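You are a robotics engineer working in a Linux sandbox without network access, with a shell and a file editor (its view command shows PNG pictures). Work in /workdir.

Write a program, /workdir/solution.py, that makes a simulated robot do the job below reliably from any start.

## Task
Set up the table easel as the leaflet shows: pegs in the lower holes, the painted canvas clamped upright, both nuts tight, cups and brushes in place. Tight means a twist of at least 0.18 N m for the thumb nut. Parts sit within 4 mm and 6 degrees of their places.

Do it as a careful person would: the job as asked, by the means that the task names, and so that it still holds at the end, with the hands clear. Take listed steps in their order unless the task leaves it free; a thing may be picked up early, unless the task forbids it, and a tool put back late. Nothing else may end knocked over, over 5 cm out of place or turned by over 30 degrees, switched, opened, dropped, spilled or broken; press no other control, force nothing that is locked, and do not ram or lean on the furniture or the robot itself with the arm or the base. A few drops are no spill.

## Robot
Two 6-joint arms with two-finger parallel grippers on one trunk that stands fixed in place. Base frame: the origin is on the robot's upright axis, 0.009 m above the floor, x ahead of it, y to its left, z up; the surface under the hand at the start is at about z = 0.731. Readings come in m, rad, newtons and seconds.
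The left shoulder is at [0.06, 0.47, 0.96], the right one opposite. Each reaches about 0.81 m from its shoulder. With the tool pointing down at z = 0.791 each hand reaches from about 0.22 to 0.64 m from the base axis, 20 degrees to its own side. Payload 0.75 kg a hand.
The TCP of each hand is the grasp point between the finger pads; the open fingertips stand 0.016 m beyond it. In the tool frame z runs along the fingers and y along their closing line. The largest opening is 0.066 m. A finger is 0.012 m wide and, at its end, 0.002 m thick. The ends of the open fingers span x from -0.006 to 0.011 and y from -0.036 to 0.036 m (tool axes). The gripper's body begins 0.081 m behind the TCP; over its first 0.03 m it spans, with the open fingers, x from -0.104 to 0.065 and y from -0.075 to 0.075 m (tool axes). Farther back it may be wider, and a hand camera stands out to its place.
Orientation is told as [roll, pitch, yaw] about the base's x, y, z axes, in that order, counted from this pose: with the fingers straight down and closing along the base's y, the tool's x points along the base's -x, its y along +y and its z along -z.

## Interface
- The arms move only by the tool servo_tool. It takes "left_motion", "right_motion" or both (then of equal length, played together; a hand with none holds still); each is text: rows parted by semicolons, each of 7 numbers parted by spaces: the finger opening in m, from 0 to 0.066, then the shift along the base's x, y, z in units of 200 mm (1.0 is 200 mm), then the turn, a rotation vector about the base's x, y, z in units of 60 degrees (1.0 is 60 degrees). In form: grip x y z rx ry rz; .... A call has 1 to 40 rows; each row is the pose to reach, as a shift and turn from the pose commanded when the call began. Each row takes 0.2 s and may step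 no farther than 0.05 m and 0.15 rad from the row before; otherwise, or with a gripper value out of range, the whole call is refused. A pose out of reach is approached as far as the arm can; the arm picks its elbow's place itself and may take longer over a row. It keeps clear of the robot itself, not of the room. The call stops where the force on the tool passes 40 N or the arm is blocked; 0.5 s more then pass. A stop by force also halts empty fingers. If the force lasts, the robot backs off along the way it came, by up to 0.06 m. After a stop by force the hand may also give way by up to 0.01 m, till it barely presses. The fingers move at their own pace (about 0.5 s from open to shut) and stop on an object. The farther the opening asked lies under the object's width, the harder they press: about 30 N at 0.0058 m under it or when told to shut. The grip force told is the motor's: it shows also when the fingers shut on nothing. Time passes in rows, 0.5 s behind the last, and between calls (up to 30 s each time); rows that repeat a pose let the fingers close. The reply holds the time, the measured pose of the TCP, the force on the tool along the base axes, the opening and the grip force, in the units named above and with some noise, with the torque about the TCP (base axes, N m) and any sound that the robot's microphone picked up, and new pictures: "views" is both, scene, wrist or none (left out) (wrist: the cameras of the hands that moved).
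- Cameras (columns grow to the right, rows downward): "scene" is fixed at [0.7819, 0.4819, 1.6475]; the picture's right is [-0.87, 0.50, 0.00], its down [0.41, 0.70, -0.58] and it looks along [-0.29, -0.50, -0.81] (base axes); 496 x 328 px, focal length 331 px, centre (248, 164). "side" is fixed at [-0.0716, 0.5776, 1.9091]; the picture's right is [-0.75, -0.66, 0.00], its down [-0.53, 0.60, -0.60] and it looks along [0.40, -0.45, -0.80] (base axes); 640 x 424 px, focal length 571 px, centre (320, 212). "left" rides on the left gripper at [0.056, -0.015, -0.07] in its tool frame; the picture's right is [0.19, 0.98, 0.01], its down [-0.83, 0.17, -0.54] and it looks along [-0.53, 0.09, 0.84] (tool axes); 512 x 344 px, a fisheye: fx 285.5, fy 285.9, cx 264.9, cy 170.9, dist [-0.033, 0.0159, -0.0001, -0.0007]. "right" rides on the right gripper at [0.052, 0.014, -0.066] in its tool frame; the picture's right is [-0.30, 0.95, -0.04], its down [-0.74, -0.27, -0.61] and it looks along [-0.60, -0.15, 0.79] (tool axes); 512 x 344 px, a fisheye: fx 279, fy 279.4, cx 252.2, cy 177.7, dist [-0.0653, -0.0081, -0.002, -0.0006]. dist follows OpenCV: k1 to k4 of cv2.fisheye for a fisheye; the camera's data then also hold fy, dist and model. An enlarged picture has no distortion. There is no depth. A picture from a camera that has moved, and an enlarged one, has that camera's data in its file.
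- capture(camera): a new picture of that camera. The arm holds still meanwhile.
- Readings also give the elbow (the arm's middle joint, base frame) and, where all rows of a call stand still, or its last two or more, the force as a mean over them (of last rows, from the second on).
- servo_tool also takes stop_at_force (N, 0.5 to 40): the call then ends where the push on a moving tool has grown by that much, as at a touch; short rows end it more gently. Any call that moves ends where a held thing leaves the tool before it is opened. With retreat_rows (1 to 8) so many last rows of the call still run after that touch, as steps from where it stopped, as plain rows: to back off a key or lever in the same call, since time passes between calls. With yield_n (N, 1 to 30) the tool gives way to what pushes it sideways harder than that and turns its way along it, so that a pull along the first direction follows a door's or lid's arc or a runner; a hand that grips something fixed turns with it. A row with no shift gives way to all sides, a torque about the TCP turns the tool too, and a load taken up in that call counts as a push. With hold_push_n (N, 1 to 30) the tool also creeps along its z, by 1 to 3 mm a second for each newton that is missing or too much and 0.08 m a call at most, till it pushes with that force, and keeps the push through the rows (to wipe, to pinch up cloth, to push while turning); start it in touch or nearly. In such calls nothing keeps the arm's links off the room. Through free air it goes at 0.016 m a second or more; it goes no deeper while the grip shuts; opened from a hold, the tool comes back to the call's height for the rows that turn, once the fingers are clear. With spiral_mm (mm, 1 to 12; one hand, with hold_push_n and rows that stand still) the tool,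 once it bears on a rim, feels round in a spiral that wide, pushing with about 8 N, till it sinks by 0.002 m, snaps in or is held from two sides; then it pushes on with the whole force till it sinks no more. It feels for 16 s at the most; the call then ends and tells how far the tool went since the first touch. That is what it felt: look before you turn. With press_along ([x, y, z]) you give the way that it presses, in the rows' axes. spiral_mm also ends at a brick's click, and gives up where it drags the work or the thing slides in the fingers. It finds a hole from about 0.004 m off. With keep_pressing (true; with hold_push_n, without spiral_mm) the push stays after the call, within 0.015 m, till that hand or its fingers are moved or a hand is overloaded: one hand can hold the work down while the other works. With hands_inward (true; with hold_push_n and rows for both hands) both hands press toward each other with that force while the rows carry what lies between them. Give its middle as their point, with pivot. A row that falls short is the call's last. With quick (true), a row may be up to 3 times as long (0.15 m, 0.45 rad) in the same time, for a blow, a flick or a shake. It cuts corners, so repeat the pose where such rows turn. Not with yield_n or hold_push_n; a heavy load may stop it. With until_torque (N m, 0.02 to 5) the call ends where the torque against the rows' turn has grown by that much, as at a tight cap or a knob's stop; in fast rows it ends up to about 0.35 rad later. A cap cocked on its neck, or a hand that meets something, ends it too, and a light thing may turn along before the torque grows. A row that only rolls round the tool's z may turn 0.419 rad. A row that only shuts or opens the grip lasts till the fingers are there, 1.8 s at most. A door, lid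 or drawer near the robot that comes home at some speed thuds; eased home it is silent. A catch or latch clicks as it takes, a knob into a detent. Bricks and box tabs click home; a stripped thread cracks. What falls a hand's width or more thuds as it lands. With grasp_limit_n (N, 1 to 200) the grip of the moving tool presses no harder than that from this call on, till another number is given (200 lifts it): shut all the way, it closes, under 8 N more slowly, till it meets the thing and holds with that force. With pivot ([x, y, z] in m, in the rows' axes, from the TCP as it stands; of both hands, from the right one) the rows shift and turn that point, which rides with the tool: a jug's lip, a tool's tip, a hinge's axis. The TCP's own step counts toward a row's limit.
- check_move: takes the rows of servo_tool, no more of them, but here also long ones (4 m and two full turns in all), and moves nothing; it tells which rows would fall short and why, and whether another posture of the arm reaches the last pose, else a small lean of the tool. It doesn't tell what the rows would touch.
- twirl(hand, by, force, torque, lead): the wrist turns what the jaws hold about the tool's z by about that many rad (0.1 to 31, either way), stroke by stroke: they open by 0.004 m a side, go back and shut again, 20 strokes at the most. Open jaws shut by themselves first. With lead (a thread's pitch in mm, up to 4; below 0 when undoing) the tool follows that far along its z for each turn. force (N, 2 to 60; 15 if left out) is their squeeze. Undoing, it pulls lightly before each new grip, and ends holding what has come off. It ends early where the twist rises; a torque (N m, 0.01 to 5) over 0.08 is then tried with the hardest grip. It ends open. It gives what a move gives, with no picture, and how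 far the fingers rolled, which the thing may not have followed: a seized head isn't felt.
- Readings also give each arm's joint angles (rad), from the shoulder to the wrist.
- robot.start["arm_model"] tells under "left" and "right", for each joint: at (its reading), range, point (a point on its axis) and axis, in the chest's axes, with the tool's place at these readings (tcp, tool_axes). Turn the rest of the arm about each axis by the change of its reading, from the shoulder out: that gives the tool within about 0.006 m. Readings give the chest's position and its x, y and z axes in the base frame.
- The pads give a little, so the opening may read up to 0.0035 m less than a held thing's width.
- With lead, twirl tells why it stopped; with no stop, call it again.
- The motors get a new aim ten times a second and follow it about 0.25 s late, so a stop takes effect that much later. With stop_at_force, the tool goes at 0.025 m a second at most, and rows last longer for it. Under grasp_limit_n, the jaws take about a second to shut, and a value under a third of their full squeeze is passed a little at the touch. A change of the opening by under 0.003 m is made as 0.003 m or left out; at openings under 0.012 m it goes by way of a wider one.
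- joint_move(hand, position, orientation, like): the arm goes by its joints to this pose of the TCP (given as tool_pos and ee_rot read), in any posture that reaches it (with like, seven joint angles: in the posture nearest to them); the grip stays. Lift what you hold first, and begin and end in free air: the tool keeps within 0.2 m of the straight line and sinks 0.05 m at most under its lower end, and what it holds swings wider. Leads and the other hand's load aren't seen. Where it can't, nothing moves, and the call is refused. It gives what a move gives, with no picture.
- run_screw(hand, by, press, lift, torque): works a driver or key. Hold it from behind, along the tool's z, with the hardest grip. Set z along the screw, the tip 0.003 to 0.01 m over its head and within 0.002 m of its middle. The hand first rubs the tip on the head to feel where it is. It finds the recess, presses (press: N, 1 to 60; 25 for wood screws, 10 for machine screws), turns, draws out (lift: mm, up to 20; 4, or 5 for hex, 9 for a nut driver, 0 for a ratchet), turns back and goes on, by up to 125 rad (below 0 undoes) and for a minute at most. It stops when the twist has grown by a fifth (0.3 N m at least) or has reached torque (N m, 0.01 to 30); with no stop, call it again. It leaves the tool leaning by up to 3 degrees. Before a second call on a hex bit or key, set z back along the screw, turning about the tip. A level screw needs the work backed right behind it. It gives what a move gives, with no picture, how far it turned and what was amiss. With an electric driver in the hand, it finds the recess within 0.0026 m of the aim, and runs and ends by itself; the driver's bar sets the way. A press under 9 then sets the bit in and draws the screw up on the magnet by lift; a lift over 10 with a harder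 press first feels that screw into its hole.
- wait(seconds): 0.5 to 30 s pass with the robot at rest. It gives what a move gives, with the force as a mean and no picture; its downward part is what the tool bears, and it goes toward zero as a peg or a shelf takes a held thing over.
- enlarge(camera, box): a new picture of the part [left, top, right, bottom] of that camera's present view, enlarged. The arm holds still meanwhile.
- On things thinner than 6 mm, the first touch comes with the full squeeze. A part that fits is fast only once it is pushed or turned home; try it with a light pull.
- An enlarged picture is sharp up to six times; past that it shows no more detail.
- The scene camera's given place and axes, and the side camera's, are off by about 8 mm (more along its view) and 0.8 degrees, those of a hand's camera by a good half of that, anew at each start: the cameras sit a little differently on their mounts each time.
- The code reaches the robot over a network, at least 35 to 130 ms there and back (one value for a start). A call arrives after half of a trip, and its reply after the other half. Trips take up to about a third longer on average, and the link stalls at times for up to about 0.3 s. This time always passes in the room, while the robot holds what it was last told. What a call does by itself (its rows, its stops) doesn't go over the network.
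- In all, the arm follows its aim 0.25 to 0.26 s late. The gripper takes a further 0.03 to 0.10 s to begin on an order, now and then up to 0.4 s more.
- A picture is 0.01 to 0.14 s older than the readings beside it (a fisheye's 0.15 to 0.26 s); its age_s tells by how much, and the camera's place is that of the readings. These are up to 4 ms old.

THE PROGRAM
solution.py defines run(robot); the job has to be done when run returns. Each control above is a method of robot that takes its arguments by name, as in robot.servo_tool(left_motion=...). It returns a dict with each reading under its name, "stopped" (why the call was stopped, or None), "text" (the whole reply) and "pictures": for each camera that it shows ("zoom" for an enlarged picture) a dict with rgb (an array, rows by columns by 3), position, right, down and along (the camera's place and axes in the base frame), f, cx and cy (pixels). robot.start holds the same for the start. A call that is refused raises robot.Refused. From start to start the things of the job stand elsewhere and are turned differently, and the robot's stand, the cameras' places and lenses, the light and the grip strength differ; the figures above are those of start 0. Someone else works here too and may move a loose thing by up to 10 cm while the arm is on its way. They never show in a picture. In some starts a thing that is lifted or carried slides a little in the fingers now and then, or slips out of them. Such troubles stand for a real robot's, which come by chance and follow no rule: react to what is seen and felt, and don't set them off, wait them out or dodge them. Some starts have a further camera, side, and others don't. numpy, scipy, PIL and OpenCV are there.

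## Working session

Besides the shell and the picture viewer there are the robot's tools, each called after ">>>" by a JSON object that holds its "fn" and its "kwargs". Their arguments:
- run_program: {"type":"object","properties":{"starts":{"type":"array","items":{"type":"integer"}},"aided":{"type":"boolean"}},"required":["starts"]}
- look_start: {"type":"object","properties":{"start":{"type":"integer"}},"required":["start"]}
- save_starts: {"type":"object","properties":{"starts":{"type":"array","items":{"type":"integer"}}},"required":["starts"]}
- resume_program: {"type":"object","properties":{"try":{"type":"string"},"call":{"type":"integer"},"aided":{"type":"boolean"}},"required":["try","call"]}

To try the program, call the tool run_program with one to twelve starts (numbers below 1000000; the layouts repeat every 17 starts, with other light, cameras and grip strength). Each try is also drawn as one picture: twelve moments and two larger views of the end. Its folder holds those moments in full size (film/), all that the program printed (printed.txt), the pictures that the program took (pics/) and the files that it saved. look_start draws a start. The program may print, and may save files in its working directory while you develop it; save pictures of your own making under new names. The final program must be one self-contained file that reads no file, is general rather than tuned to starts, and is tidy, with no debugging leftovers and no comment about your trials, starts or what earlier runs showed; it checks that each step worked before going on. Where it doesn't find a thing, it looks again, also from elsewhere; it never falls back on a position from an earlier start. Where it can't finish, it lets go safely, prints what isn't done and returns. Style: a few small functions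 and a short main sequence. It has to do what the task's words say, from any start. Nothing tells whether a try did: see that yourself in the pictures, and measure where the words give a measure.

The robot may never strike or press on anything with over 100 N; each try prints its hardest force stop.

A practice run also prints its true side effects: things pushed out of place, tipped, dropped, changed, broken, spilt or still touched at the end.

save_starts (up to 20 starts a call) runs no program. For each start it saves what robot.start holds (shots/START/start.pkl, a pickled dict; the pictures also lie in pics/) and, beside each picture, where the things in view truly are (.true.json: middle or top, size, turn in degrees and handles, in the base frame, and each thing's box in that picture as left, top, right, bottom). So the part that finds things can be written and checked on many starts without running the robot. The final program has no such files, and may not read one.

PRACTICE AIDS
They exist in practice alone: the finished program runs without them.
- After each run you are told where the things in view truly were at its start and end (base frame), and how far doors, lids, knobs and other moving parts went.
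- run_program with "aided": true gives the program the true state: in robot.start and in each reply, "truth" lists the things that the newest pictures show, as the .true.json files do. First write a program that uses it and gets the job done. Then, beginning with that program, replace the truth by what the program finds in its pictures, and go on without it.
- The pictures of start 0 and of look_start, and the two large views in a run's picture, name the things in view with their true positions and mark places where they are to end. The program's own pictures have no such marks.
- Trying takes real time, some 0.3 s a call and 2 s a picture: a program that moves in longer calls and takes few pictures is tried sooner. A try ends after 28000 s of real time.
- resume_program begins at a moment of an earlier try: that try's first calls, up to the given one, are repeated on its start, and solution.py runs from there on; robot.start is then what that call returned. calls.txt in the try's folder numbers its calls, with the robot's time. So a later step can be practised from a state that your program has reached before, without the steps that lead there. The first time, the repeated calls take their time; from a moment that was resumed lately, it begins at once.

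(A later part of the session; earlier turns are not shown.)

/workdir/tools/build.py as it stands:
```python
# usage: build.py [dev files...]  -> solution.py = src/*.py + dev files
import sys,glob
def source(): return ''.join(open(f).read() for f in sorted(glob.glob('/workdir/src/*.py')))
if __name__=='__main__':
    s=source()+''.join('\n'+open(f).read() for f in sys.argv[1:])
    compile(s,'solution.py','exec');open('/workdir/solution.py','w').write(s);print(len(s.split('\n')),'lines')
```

View /workdir/tmp/m.png

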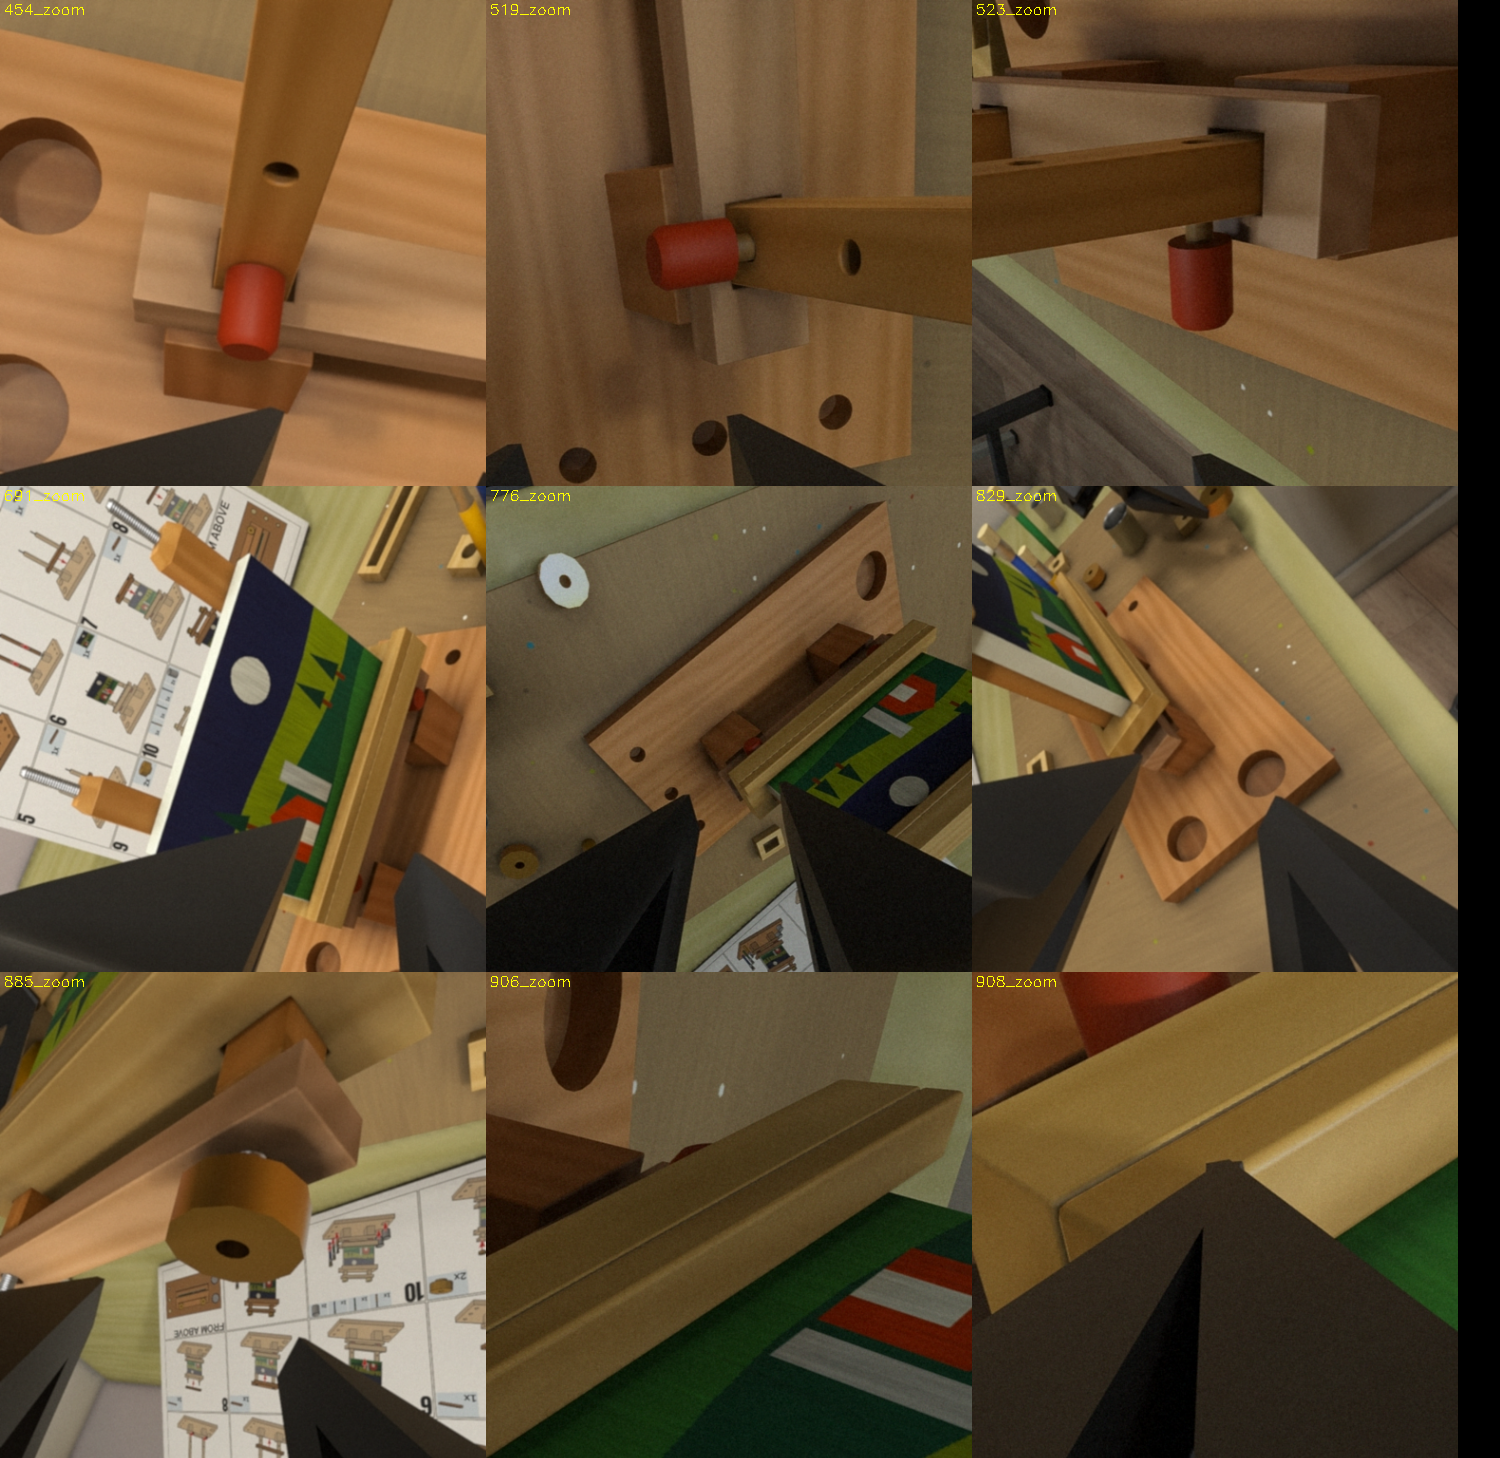

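```bash
cd /workdir; cat tools/dev_trace.py | head -150; cat tools/dev_setup.py tools/dev_common.py tools/resume.py | head -120; for d in runs/081* runs/074*; do echo $d; grep -h -i "misplace.*peg\|peg.*misplace" $d/printed.txt | cut -c1-150; done
```

```text
import sys, traceback, resource
MAIN = Bench
BENCH = []
def now(): return f"[{BENCH[0].arms[0].robot.n} t{BENCH[0].arms[0].reply['time_s']:.0f} cpu{time.process_time():.0f}]"
def callers(): return [f.name for f in traceback.extract_stack() if f.name not in ('wrap', 'callers', '<genexpr>', '<lambda>')]
def wrap(owner, name):
    def deco(g):
        f = getattr(owner, name) if owner else globals()[name]
        def wrap(*a, **k): return g(f, *a, **k)
        setattr(owner, name, wrap) if owner else globals().__setitem__(name, wrap)
    return deco
@wrap(Trouble, '__init__')
def _(f, e, *a): f(e, *a); log('  TROUBLE', now(), a, [c for c in callers() if c != '_'][-6:])
@wrap(Bench, '__init__')
def _(f, b, r): BENCH[:] = [b]; f(b, r)
@wrap(Bench, 'refit')
def _(g, b, th, views, *a, **k):
    f = g(b, th, views, *a, **k); C = [c for c in callers() if c not in ('_', 'update', 'judge')]
    if 'likeliest' in C: return f
    if f.support < .68 or C[-1] in ('misplacement', 'line_up', 'update_hold', 'canvas_offset'): show(views, [(th.shape, f.pose)], C[-1] + '_' + th.name)
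    if f.support < .62 or C[-1] in ('misplacement', 'update_hold', 'canvas_offset'): pickle.dump(dict(tag=C[-1], result=f.pose, views=[dict(pack(v), free=v.free, cast=v.cast, doubt=v.doubt) for v in views], name=th.name, pose=th.pose, a=a, k=k, things=[(t.name, t.pose) for t in b.things if t is not th], mat=b.mat.pose), open(f'fit{SHOTS[0]:03d}.pkl', 'wb'))
    log('   ', SHOTS[0], C[-1], th.name, 'moved', (twist_to(th.pose, f.pose) / U6).round(1), 'sup', round(f.support, 2), f.count, round(f.merit, 2)); return f
@wrap(Bench, 'register')
def _(f, b, views, seat, part):
    if seat.name in ('nut', 'peg') and len(views) == 3: pickle.dump(dict(views=[dict(pack(v), free=v.free, cast=v.cast, doubt=v.doubt) for v in views], name=part.name, pose=part.pose, seat=seat.local, things=[(t.name, t.pose) for t in b.things if t is not part], mat=b.mat.pose), open(f'reg{SHOTS[0]:03d}.pkl', 'wb'))
    p = [v.pose[:3, 3].copy() for v in views]; f(b, views, seat, part); log('    register', *[f'{((v.pose[:3, 3] - q) / MM).round(1)}~{(np.diag(v.doubt)[:2] ** .5 / MM).round(1)}' for v, q in zip(views, p)])
@wrap(None, 'likeliest')
def _(f, b, g, name, *a):
    s, t = f(b, g, name, *a); log('  likeliest', name, a, round(s, 2), (t.pose[:3, 3] / MM).round(), round(yaw_of(t.pose) / DEG), 'tilt', round(np.arccos(min(t.pose[2, 2], 1)) / DEG)); return s, t
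@wrap(Plan, '__init__')
def _(f, p, b, part, seat):
    f(p, b, part, seat); a, g = p.holds[p.first]; m = p.moves.get(p.first, [None])[0]
    log('  plan', now(), part.name, round(p.cost, 2), a.name, 'pad', (carry(g.tool, PAD) / MM).round(), 'z', g.tool[:3, 2], 'y', g.tool[:3, 1].round(), 'seat' if m is seat else ('stand', m.local[:3, 3].round(3).tolist()) if isinstance(m, Seat) else m)
@wrap(Descent, 'sink')
def _(f, d, aside, force=0):
    p = d.place / MM; r = f(d, aside, force); log('    sink', (np.array(aside) / MM).round(1), force, p.round(1), '->', (d.place / MM).round(1), (twist_to(d.at, d.part.pose)[3:] @ d.axes / DEG).round(1), 'F', (d.arm.reading('wrist_force') @ d.axes).round(), 'w', round(d.arm.reading('width') / MM, 1), d.arm.reading('grasp_force'), now()); return r
@wrap(None, 'misplacement')
def _(f, b, arm, part, seat):
    r = f(b, arm, part, seat); log('  MISPLACED', part.name, (r / MM).round(1), 'tilt', round(np.arccos(min(1, part.pose[:3, 2] @ seat.pose[:3, 2])) / DEG, 1)); return r
@wrap(Winder, 'swing')
def _(f, w, *a, **k):
    r = f(w, *a, **k)
    if k:
        w.count = getattr(w, 'count', 0) + 1
        if not r or a[1] == 2 or w.count % 6 == 1: log('    stroke', w.count, w.arm.name, w.span, a, k['until_torque'], 'STOP' if not r else '', round(w.angle), ((carry(inverse(w.tool_at(w.angle)) @ w.arm.pose, PAD) - PAD) @ w.tool[:3, :3].T / MM).round(1), 'T', (w.arm.reading('ft_torque') @ w.home[:3, 2]).round(2), 'F', (w.arm.reading('wrist_force') @ w.home[:3, :3]).round(), w.arm.reading('width'), now())
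    return r
@wrap(Winder, 'torque_at')
def _(f, w, a):
    r = f(w, a); w.seen.append((r, w.arm.reading('width') / MM, norm(carry(w.arm.pose, PAD) - carry(w.tool_at(a), PAD)) / MM, np.cross(w.arm.pose[:3, 3] - carry(w.arm.pose, PAD), w.arm.reading('wrist_force')) @ w.home[:3, 2])); return r
@wrap(Winder, 'twist')
def _(f, w):
    w.seen = []; r = f(w); S = np.array(w.seen); log('    twist', round(r, 2), 'idle', (S[:9, 0] * 100).round().astype(int), 'T', (S[9:, 0] * 100).round().astype(int), 'w', (S[9:, 1] * 10 - 250).round().astype(int), 'drift', S[9:, 2].max().round(1), 'lever', (S[9:, 3] - np.median(S[:9, 3]))[S[9:, 0].argmax()].round(2), now()); return r
@wrap(None, 'press')
def _(f, a, way): n = a.robot.n; r = f(a, way); log('  press', r, a.robot.n - n, (twist_to(a.on, a.pose)[:3] / MM).round(1), a.reading('wrist_force')); return r
@wrap(None, 'sticks_out')
def _(f, v, p, *k):
    r = f(v, p, *k); px = v.pixels(carry(p.seat.pose, PEG_RIM + np.arange(-3, 9)[:, None] * Z * MM)); who = callers()[-2]
    if who == 'secure_peg' and not k and not r: return r
    log('  PEG', who, 'OUT' if r else '', round(p.seat.local[0, 3] / MM), ''.join(str(int(x * 9.99)) for x in likeness(chroma(sample(v.blurred(1), px)) - v.cast, sorted([*p.colours, p.shape.tint], key=tuple)[len(p.colours) * 3 // 4]) * v.shows(px)), (carry(inverse(p.seat.pose), v.pose[:3, 3]) / MM).round())
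    if r or who != 'wind' or 'STATE' in globals(): show([v], [(p.shape, p.seat.pose), (Shape().ring((0, -5, 40), 1, Z), p.seat.pose)], 'peg_' + who)
    return r
@wrap(None, 'edge_shift')
def _(f, b, v, p): r = f(b, v, p); log('    edge', round(r / MM, 1)); show([v], [(p.shape, p.pose @ pose(X * np.nan_to_num(r)))], 'edge'); return r
@wrap(None, 'canvas_offset')
def _(f, b, c): r = f(b, c); log('  CANVAS', (carry(inverse(c.seat.pose), c.pose[:3, 3]) / MM).round(1)); return r
@wrap(Arm, 'travel')
def _(f, a, path, *k):
    r = f(a, path, *k); e = twist_to(a.tool_at(path[-1]), a.pose) / U6
    if r and norm(e[:3]) > 6: log('  ASTRAY', now(), a.name, e.round(1), 'joints', ((a.joints - path[-1]) / DEG).round(1), 'at', (path[-1] / DEG).round(), callers()[-4:])
    return r
@wrap(None, 'install')
def _(f, b, seat, *a):
    k = sum(t.fitted for t in b.things); save(b, f's{k}'); log('STEP', k, seat.name, now()); return f(b, seat, *a)
@wrap(None, 'tighten')
def _(f, b, *a): save(b, f'n{sum(t.fitted for t in b.things)}'); return f(b, *a)
@wrap(None, 'touch')
def _(f, b, a, before, on): f(b, a, before, on); log('  touch', a.name, (unit(on[:3, 3] - before[:3, 3]) @ on[:3, :3]).round(2), (twist_to(on, a.pose)[:3] / MM).round(1), a.reading('wrist_force'), now()); a.on = on
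@wrap(Winder, 'wind')
def _(f, w, b):
    a = BENCH[0].other(w.arm); tell = lambda: log('  helper', (twist_to(a.on, a.pose)[:3] / MM).round(1), a.reading('wrist_force'))
    tell(); r = f(w, b); tell(); return r
@wrap(None, 'withdraw')
def _(f, b):
    save(b, 'end'); f(b); print('fitted', sum(t.fitted for t in b.things), now(), 'MB', resource.getrusage(0).ru_maxrss // 1000)
@wrap(None, 'take_stock')
def _(f, b, *a):
    E = np.array([twist_to(b.base.pose, v.pose @ s) / U6 for v, s, k in b.sightings]); log('SURVEY', len(E), np.sqrt((E ** 2).mean(0)), now()); f(b, *a)
@wrap(None, 'run')
def _(f, robot):
    try:
        if 'STATE' not in globals(): return f(Counted(robot))
        b = resumed(robot); S = leaflet_steps(b.base)
        for t in b.things:
            if t.holder is b.base: t.seat = min((s for s in S if s.name == t.name), key=lambda s: norm(s.pose[:3, 3] - t.pose[:3, 3]))
        try:
            for k in KS:
                if k == 16: go_over(b); continue
                if k == 18:
                    for t in b.pegs(): secure_peg(b, t)
                    continue
                if k == 17: canvas_offset(b, b.fitted('canvas')); continue
                part = next((t for t in b.things if t.holder is b.base and t.seat is S[k]), None)
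                if part and part.name == 'nut': part.fitted = False; tighten(b, part, S[k]); part.fitted = True
                elif not part: install(b, S[k])
        except Trouble as e: print(e)
        withdraw(b)
    except Exception: log(traceback.format_exc()); raise
def true_pose(t): return flat_pose(*t['centre'][:2], t['foot_top_z'][0], t['yaw'] * DEG)
def kind_of(n): return {'easel upright':'upright','rest peg':'peg','picture ledge':'ledge','top clamp':'clamp','painted canvas':'canvas','dipper cup':'cup','thumb nut':'nut','easel base':'base'}.get(n,n.replace('stencil ',''))
class Counted:
    def __init__(s, robot, n=0): s.robot, s.n, s.start, s.talk = robot, n, robot.start, False
    def __getattr__(s, k):
        f = getattr(s.robot, k)
        if k == 'Refused': return f
        def call(**kw):
            s.n += 1; r = f(**kw)
            if r.get('truth'): s.truth = r['truth']
            if k not in ('capture', 'enlarge') and (r.get('stopped') or s.talk or any(l and not l.startswith(('left', 'right', 'chest', 'time', 'stops so far')) for l in r['text'].split('\n'))): 'torque grew' in str(r.get('stopped')) or log('CALL', s.n, k, [l[:300] for l in r['text'].split('\n') if not l.startswith(('left', 'right', 'chest', 'pic', 'time'))])
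            return r
        return call
def resumed(robot):
    R = Counted(robot, STATE['call'])
    R.start = dict(robot.start, pictures={n: R.capture(camera=n)['pictures'][n] for n in ('left', 'right')})
    R.start.update({k: v for k, v in R.wait(seconds=.5).items() if k != 'pictures'})
    b = MAIN(R)
    for a, s in zip(b.arms, STATE['arms']): a.__dict__.update(s)
    for a in b.arms:
        if hasattr(a, 'lagv'): a.lag.values, a.lag.doubt = a.lagv
    if 'things' in STATE:
        load_state(b, STATE)
    else:
        tr = STATE['truth']; W = shifted(STATE['base'], -Z * FEET * MM) @ inverse(true_pose(tr[0]))
        b.base = Thing('base', BASE, STATE['base']); b.floor = b.base.pose[2, 3] - FEET * MM
        b.things = [b.base] + [Thing(kind_of(t['name']), SHAPES[kind_of(t['name'])], W @ true_pose(t)) for t in tr[1:]]
        b.furniture += [slab((0.2, -1, 0), (1, 1, b.floor)), slab((max(t.pose[0, 3] for t in b.things if t.name == 'upright') + .05, -.2, 0), (1, .2, 1.02))]
    return b
def load_state(b, S):
    mk = lambda n, boxes, local: Thing(n, BASE if n == 'base' else MAT if n == 'mat' else SHAPES[n] if n in SHAPES else shape_of(boxes), local)
    b.things = [mk(n, bx, l) for n, bx, l, h in S['things']]; b.furniture = [mk(n, bx, l) for n, bx, l in S['furniture']]
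    for t, (n, bx, l, h) in zip(b.things, S['things']): t.holder = None if h is None else (b.arms + b.things)[h]
    for t, f in zip(b.things, S.get('fitted', [t.holder is b.things[0] for t in b.things])): t.fitted = f
    b.base = b.things[0]; b.floor = S['floor']; b.__dict__.update(S.get('more', {})); b.unexplored = []
    if b.furniture[0].name != 'mat': b.furniture.insert(0, Thing('mat', MAT, flat_pose(.505, -.036, b.floor, -3 * DEG)))
    b.mat = b.furniture[0]
def shape_of(boxes): s = Shape(); s.boxes = [x[:2] for x in boxes]; return s
def save(b, tag):
    R = b.arms[0].robot
    pickle.dump(dict(call=R.n, arms=[arm_state(a) for a in b.arms], floor=b.floor, fitted=[t.fitted for t in b.things], things=[(t.name, t.shape.boxes, t.local, (b.arms + b.things).index(t.holder) if t.holder else None) for t in b.things], furniture=[(t.name, t.shape.boxes, t.local) for t in b.furniture], more={k: getattr(b, k) for k in ('last_seen',) if hasattr(b, k)}), open(f'state_{tag}.pkl', 'wb'))
    log('STATE', tag, 'call', R.n, 'time', b.arms[0].reply['time_s'])
SHOTS = [0]
def show(views, items, tag):
    ims = []
    for v in views:
        im = v.rgb[..., ::-1].copy(); im[v.free == 0] = im[v.free == 0] * .8 + (40, 0, 0)
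        for sh, T in items:
            eye = carry(inverse(T), v.pose[:3, 3]); p = sh.outline(eye)[0]; p = p[~sh.hides(eye, p)]
            for u in v.pixels(carry(T, p)):
                if abs(u).max() < 3000: cv2.circle(im, tuple((u * 4).round().astype(int).tolist()), 3, (0, 255, 0), -1, cv2.LINE_AA, 2)
        ims.append(cv2.resize(im, (im.shape[1] * 440 // im.shape[0], 440), interpolation=cv2.INTER_AREA))
    SHOTS[0] += 1; cv2.imwrite(f'v{SHOTS[0]:03d}_{tag}.jpg'.replace(' ', ''), np.hstack(ims))
import pickle, time
np.set_printoptions(precision=2, suppress=True, linewidth=190)
U6 = np.repeat([MM, DEG], 3)
LOG = open('log.txt', 'w')
def log(*a): print(*a, file=LOG, flush=True)
def pack(v):
    return dict(rgb=v.rgb, pose=v.pose, focus=v.focus, centre=v.centre, dist=v.dist, arm=v.arm.name, opening=v.opening, told=v.told_joints, mount=v.arm.mount, told_mount=v.arm.told_mount)
def arm_state(a): return dict(offsets=a.offsets, shoulder=a.shoulder, mount=a.mount, aim=a.aim, way=a.way, opening=a.opening, lagv=(a.lag.values, a.lag.doubt), sure=a.sure, casts=a.casts)
# usage: resume.py TRYDIR tag devfile...   builds solution.py for resuming
import sys,pickle,subprocess,glob
sys.path.insert(0,'/workdir/tools')
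from embed import embed
d=glob.glob(f'/workdir/runs/{sys.argv[1]}*')[0]
if sys.argv[2]=='survey':
    S=pickle.load(open(d+'/survey.pkl','rb')); S={k:S[k] for k in('base','arms','truth')}; S['call']=85
else: S=pickle.load(open(f'{d}/state_{sys.argv[2]}.pkl','rb'))
embed(S); subprocess.run(['python','/workdir/tools/build.py','tools/dev_common.py','tmp/state.py','tools/dev_setup.py']+sys.argv[3:]); print('try',d.split('/')[-1],'call',S['call'])
runs/081_start151
runs/081_start154
runs/081_start156
runs/081_start159
runs/081_start160
runs/081_start161
runs/081_start164
runs/081_start165
runs/074_start135
runs/074_start136
runs/074_start140
runs/074_start143
runs/074_start145
runs/074_start146
runs/074_start149
runs/074_start150
```

```bash
cd /workdir && sed -n 62,310p src/f_bench.py
```

```text
class Bench:
    """Both arms and what is known of the things before them."""

    def __init__(self, robot):
        reply = dict(robot.start)
        self.arms = [Arm(robot, name, reply) for name in ("left", "right")]
        self.floor = TABLE_GUESS
        self.unexplored = [slab((0.2, -1, 0), (1, 1, self.floor + 0.15)), slab((0.5, -1, 0), (1, 1, self.floor + 0.26)),
                           slab((0.15, -1, 0), (1, -0.56, 2))]
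        self.furniture = [slab((-0.3, -0.7, 0), (0.175, 0.7, 0.838)), slab((-0.3, -0.7, 0), (0.13, 0.7, 1))]
        self.base, self.mat = Thing("base", BASE, np.eye(4)), None
        self.things, self.sightings, self.last_seen = [], [], {}
        self.chance, self.mishaps = np.random.default_rng(0), (Trouble, robot.Refused)

    def other(self, arm):
        return self.arms[arm is self.arms[0]]

    def arm_for(self, thing):
        """The arm on a thing's side, with the other one out of its way."""
        arm = self.arms[int(thing.pose[1, 3] < 0)]
        self.park(self.other(arm))
        return arm

    def loads(self, arm):
        return [thing for thing in self.things if thing.holder is arm]

    def fitted(self, name):
        return next(thing for thing in self.things if thing.name == name and thing.fitted)

    def pegs(self):
        return [thing for thing in self.things if thing.name == "peg" and thing.fitted]

    def lose(self, part):
        self.last_seen[part.name] = carry(part.pose, part.shape.middle)
        self.things.remove(part)

    def hand(self, arm):
        """Spheres that fill the hand and what it holds."""
        loads = [placed(shape_beads(thing.shape), thing.local) for thing in self.loads(arm)]
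        return np.vstack([hand_beads(arm, arm.opening)] + loads)

    def body(self, arm):
        return arm_beads(arm, arm.joints, hand_beads(arm, arm.reading("width")))

    def obstacles(self, arm):
        things = [thing for thing in self.things if thing.holder is not arm]
        return Obstacles(things + self.furniture + self.unexplored, self.body(self.other(arm)))

    def round_about(self, *parts):
        return Obstacles([thing for thing in self.things if thing not in parts] + self.furniture)

    def free_spots(self, part):
        """Places on the mat away from everything but the part, the roomiest first."""
        spots = carry(self.mat.pose, np.mgrid[-150:151:15, -375:376:15, 0:1].reshape(3, -1).T * MM)
        room = Obstacles([thing for thing in self.things if thing is not part]).gap(np.insert(spots + Z * 0.03, 3, 0, 1)[:, None])
        level = cdist(spots, carry(self.mat.pose, MAT.rows[MAT.rows[:, 2] > 0.01, :3])).min(1) > 0.03
        return spots[[k for k in np.argsort(-room) if level[k] and room[k] > 0.035]]

    def stands(self, part):
        """Places where a small part can be set down to be taken anew."""
        if part.name not in SMALL:
            return []
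        holes = [Seat("peg", self.base, mm(*place, PLATE - BRUSH_DEPTH), BRUSH_DEPTH) for place in BRUSH_PLACES.values() if part.name == "peg"]
        plate = [Seat(part.name, self.base, mm(x, y, PLATE), 0) for x in (0, -78, 90) for y in (-56, 56)]
        spots = self.free_spots(part)
        mat = [Seat(part.name, None, pose(spot), 0) for y in (0, -0.15, 0.15) for spot in spots[abs(spots[:, 1] - y) < 0.08][:1]]
        return holes + plate + mat

    def go(self, arm, goal):
        """Move through free air. A load is kept back from the table's edge if that can be done."""
        obstacles, hand = self.obstacles(arm), self.hand(arm)

        def gaps(joints, loads=()):
            over_mat = [inverse(self.mat.pose) @ arm.tool_at(joints) @ load.local @ pose(load.shape.middle) for load in loads]
            return np.stack([obstacles.gap(arm_beads(arm, joints, hand))] + [at[:, 0, 3] + 0.13 for at in over_mat], 1)

        path = route(arm, goal, functools.partial(gaps, loads=self.loads(arm)), self.chance) or route(arm, goal, gaps, self.chance)
        if not path or not arm.travel(path):
            raise Trouble(f"the {arm.name} arm did not get through")

    def park(self, arm):
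        joints = arm.solve(pose((0.27, 0.04 + 0.48 * arm.side, self.floor + 0.34), TOOL_DOWN))
        if abs(joints - arm.joints).max() > 0.3:
            self.go(arm, joints)

    def overview(self, arm):
        """Wide pictures of the middle of the table, from high up."""
        self.park(self.other(arm))
        views = []
        for eye, target in OVERVIEWS:
            mirror, up = np.array([1, arm.side, 1]), Z * self.floor
            self.go(arm, arm.solve(sighting_pose(arm, eye * mirror + up, np.r_[target, 0] * mirror + up)))
            views.append(arm.picture())
        return views

    def zoom(self, arm, points):
        arm.lens.pose = arm.pose @ arm.mount
        view = arm.picture(box_around(arm.lens, points))
        for sphere in self.body(self.other(arm)):
            radius = 1.2 * view.focus[0] * sphere[3] / norm(sphere[:3] - view.pose[:3, 3])
            cv2.circle(view.free, np.clip(view.pixels(sphere[:3]), -9999, 9999).astype(int).tolist(), int(radius), 0, -1)
        if self.mat:
            self.balance(view)
        return view

    def balance(self, view):
        """Take the mat's colour, as this camera shows it, as the view's measure for colours."""
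        places = carry(self.mat.pose, np.mgrid[-160:161:8, -390:391:8, 0:1].reshape(3, -1).T * MM)
        pixels = view.pixels(places[Obstacles(self.things).gap(np.insert(places, 3, 0, 1)[:, None]) > 0.015])
        pixels = pixels[view.shows(pixels)]
        if len(pixels) > 300:
            view.arm.casts.append(np.median(chroma(sample(view.blurred(1), pixels)), 0))
        view.cast = np.median(view.arm.casts or [view.cast], 0)

    def look(self, arm, points, subjects=(), earlier=(), steep=0.4):
        """An enlarged picture of some points, from a place with a free sight that differs from the earlier views'."""
        target, count = points.mean(0), 6000
        outward = unit(self.chance.normal(size=(count, 3)) + 2 * steep * Z)
        far = 0.13 + 0.26 * self.chance.uniform(size=count) ** 2
        eyes = target + outward * (far[:, None] + 0.4 * norm(np.ptp(points, axis=0)))
        joints = arm.solve(sighting_pose(arm, eyes, target, self.chance.uniform(-np.pi, np.pi, count)))
        cost = norm((joints - arm.joints) * (1, 1, 1, 0.4, 0.5, 0.3)) + 25 * np.maximum(far - 0.2, 0)
        cost += 8 * np.maximum(steep - outward[:, 2], 0) / (1.4 - steep)
        for view in earlier:
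            cost += 4 * (outward @ unit(view.pose[:3, 3] - target)) ** 4
        near = np.flatnonzero(leeway(joints) > 0.08)
        near = near[cost[near].argsort()]
        near = near[self.obstacles(arm).gap(arm_beads(arm, joints[near], self.hand(arm))) > 0.025][:120]
        if not len(near):
            raise Trouble(f"the {arm.name} camera has no place to look from")
        rays = points[:, None] + np.geomspace(0.06, 1, 16)[:, None] * (eyes[near, None, None] - points[:, None])
        covers = Obstacles([thing for thing in self.things if thing not in subjects] + self.furniture, self.body(self.other(arm)))
        hidden = (covers.gap(np.insert(rays, 3, 0, -1)) < 2 * MM).mean(1)
        self.go(arm, joints[near[(cost[near] + 6 * hidden).argmin()]])
        return self.zoom(arm, points)

    def look_twice(self, arm, points, subjects):
        first = self.look(arm, points, subjects)
        return [first, self.look(arm, points, subjects, [first])]

    def refit(self, thing, views, spread, about=None, reach=5 * MM, tries=1, slides=()):
        """Fit a thing anew in some views, with the other things as what may hide it.

        Further guesses come from the slides (poses in its own frame) and, while the fit is poor, from chance."""
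        covers = [(other.shape, other.pose) for other in self.things
                  if other is not thing and norm(other.pose[:3, 3] - thing.pose[:3, 3]) < 0.3] + [(MAT, shifted(self.mat.pose, -Z * 2 * MM))]
        about = thing.pose if about is None else about
        fit_from = functools.partial(Fit, views, thing.shape, spread=spread, frame=about, covers=covers, reach=reach, slack=1)

        def worth(fit):
            return fit.merit - 0.01 * norm(twist_to(np.eye(4), inverse(about) @ fit.pose @ inverse(thing.pose) @ about) / spread)

        best = max((fit_from(thing.pose @ slide) for slide in [np.eye(4), *slides]), key=worth)
        for attempt in range(1, tries):
            if best.support > 0.76:
                break
            start, share = (thing.pose, 1) if attempt % 2 else (best.pose, 0.5)
            step = self.chance.normal(size=6) * spread * 1.5 * (self.chance.uniform(size=6) < share)
            guess = about @ nudged(np.eye(4), step) @ inverse(about) @ start
            best = max(best, fit_from(fit_from(guess, reach=2 * reach).pose), key=worth)
        return best

    def register(self, views, seat, part):
        """Shift the views' cameras so that each sees the seat's mark just where the model has it."""
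        covers = [(thing.shape, thing.pose) for thing in self.things if thing is part or thing.name != seat.mark_name]
        for view in views:
            fit = Fit([view], seat.mark, self.base.pose, [0.002, 0.002, 0.0005] + [1e-4] * 3, view.pose, covers, 4 * MM)
            if fit.support > 0.4:
                view.pose = shifted(view.pose, self.base.pose[:3, 3] - fit.pose[:3, 3])
            trust = fit.knowledge[:3, :3] * (fit.support > 0.4) + np.eye(3) / (1.5 * MM) ** 2
            view.doubt = np.linalg.inv(trust) + np.eye(3) * (np.interp(fit.support, (0.4, 0.75), (1.2, 0.3)) * MM) ** 2

    def find_base(self, arm):
        """Make sure where the base stands now."""
        for attempt in range(3):
            view = self.look(arm, self.base.corners(0.02 + 0.04 * attempt) * (1, 1, 0) + Z * (self.floor + 0.03), [self.base])
            fit = self.refit(self.base, [view], ON_TABLE)
            if fit.support < 0.6:
                found = search_base(view, self.base.pose[:3, 3], 0.13, yaw_of(self.base.pose) + np.arange(-30, 31, 2) * DEG)
                self.base.pose = flat_pose(*found.pose[:2, 3], self.base.pose[2, 3], yaw_of(found.pose))
                fit = self.refit(self.base, [view], ON_TABLE)
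            if fit.support > 0.6:
                self.base.pose = fit.pose
                return
        raise Trouble("the base is not to be seen")

    def sight_base(self, view, span):
        """Fit the base in a view and keep the result for the calibration."""
        fit = search_base(view, self.base.pose[:3, 3], span, yaw_of(self.base.pose) + np.arange(-6, 7, 2) * DEG)
        if fit.support > 0.62 and fit.count > 330:
            self.sightings.append((view, inverse(view.pose) @ fit.pose, fit.knowledge))

    def calibrate(self):
        self.base.pose = calibrate(self.arms, self.sightings, self.base.pose)
        self.floor = self.base.pose[2, 3] - FEET * MM
        for view, _, _ in self.sightings:
            view.pose = view.arm.camera_for(view.told_joints)

    def varied_postures(self, arm, count):
        """Postures that differ as much as they can and all show the base."""
        chance, target = np.random.default_rng(1), carry(self.base.pose, (0, 0, 0.03))
        tools = [sighting_pose(arm, target + unit(chance.normal(size=3) * 0.8 + Z) * chance.uniform(0.28, 0.33),
                               target + self.base.pose[:3, 0] * chance.uniform(-0.04, 0.04), chance.uniform(-np.pi, np.pi))
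                 for _ in range(1500)]
        joints = arm.solve([tool for tool in tools if tool[2, 2] < -0.3])
        joints = joints[leeway(joints) > 0.1]
        joints = joints[self.obstacles(arm).gap(arm_beads(arm, joints, self.hand(arm))) > 0.04]
        chosen, weights = [arm.joints], (2, 2, 2, 1, 1.5, 0.5)
        for _ in range(count):
            chosen.append(joints[cdist(joints * weights, np.array(chosen) * weights).min(1).argmax()])
        return sorted(chosen[1:], key=lambda q: q[5])

    def survey(self):
        """Find the base, and calibrate the arms by looking at it from many sides."""
        views = self.overview(self.arms[0]) + self.overview(self.arms[1])
        fit = max((search_base(view, np.array([0.45, 0, self.floor]), 0.25, np.arange(0, 360, 3) * DEG)
                   for view in views[::2]), key=lambda fit: fit.support ** 2 * min(fit.count, 600))
        self.base.pose = fit.pose
        for view in views:
            self.sight_base(view, 0.06)
        self.calibrate()
        corners = np.array([(x, y, 0.02) for x in (-0.15, 0.15) for y in (-0.08, 0.08)])
        for arm in self.arms[::-1]:
            self.park(self.other(arm))
            for joints in self.varied_postures(arm, 5):
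                self.go(arm, joints)
                self.sight_base(self.zoom(arm, carry(self.base.pose, corners)), 0.03)
                self.calibrate()
        self.furnish([view for view, _, _ in self.sightings])

    def furnish(self, views):
        fit = search_mat(views, np.r_[self.base.pose[:2, 3], self.floor])
        if fit.support < 0.4:
            raise Trouble("the project board is not to be seen")
        self.mat, self.things = Thing("mat", MAT, fit.pose), [self.base]
        self.furniture = [self.mat] + self.furniture + surroundings(fit.pose)
        self.unexplored = [slab((-0.2, -0.6, 0), (0.4, 0.5, 0.125), fit.pose), slab((0.02, -0.2, 0), (0.4, 0.25, 0.24), fit.pose)]
        for view in views * 2:
            self.balance(view)

    def scan(self, places):
        """Overlapping pictures of the table round some places, from above."""
        views = []
        for place in sorted(places, key=lambda place: -place[1]):
            square = slab((-0.11, -0.11, 0), (0.11, 0.11, 0), pose((*place, self.floor + 0.02)))
            views.append(self.look(self.arm_for(square), square.corners(0), self.things + self.furniture, views[-1:], steep=0.93))
        return views
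```

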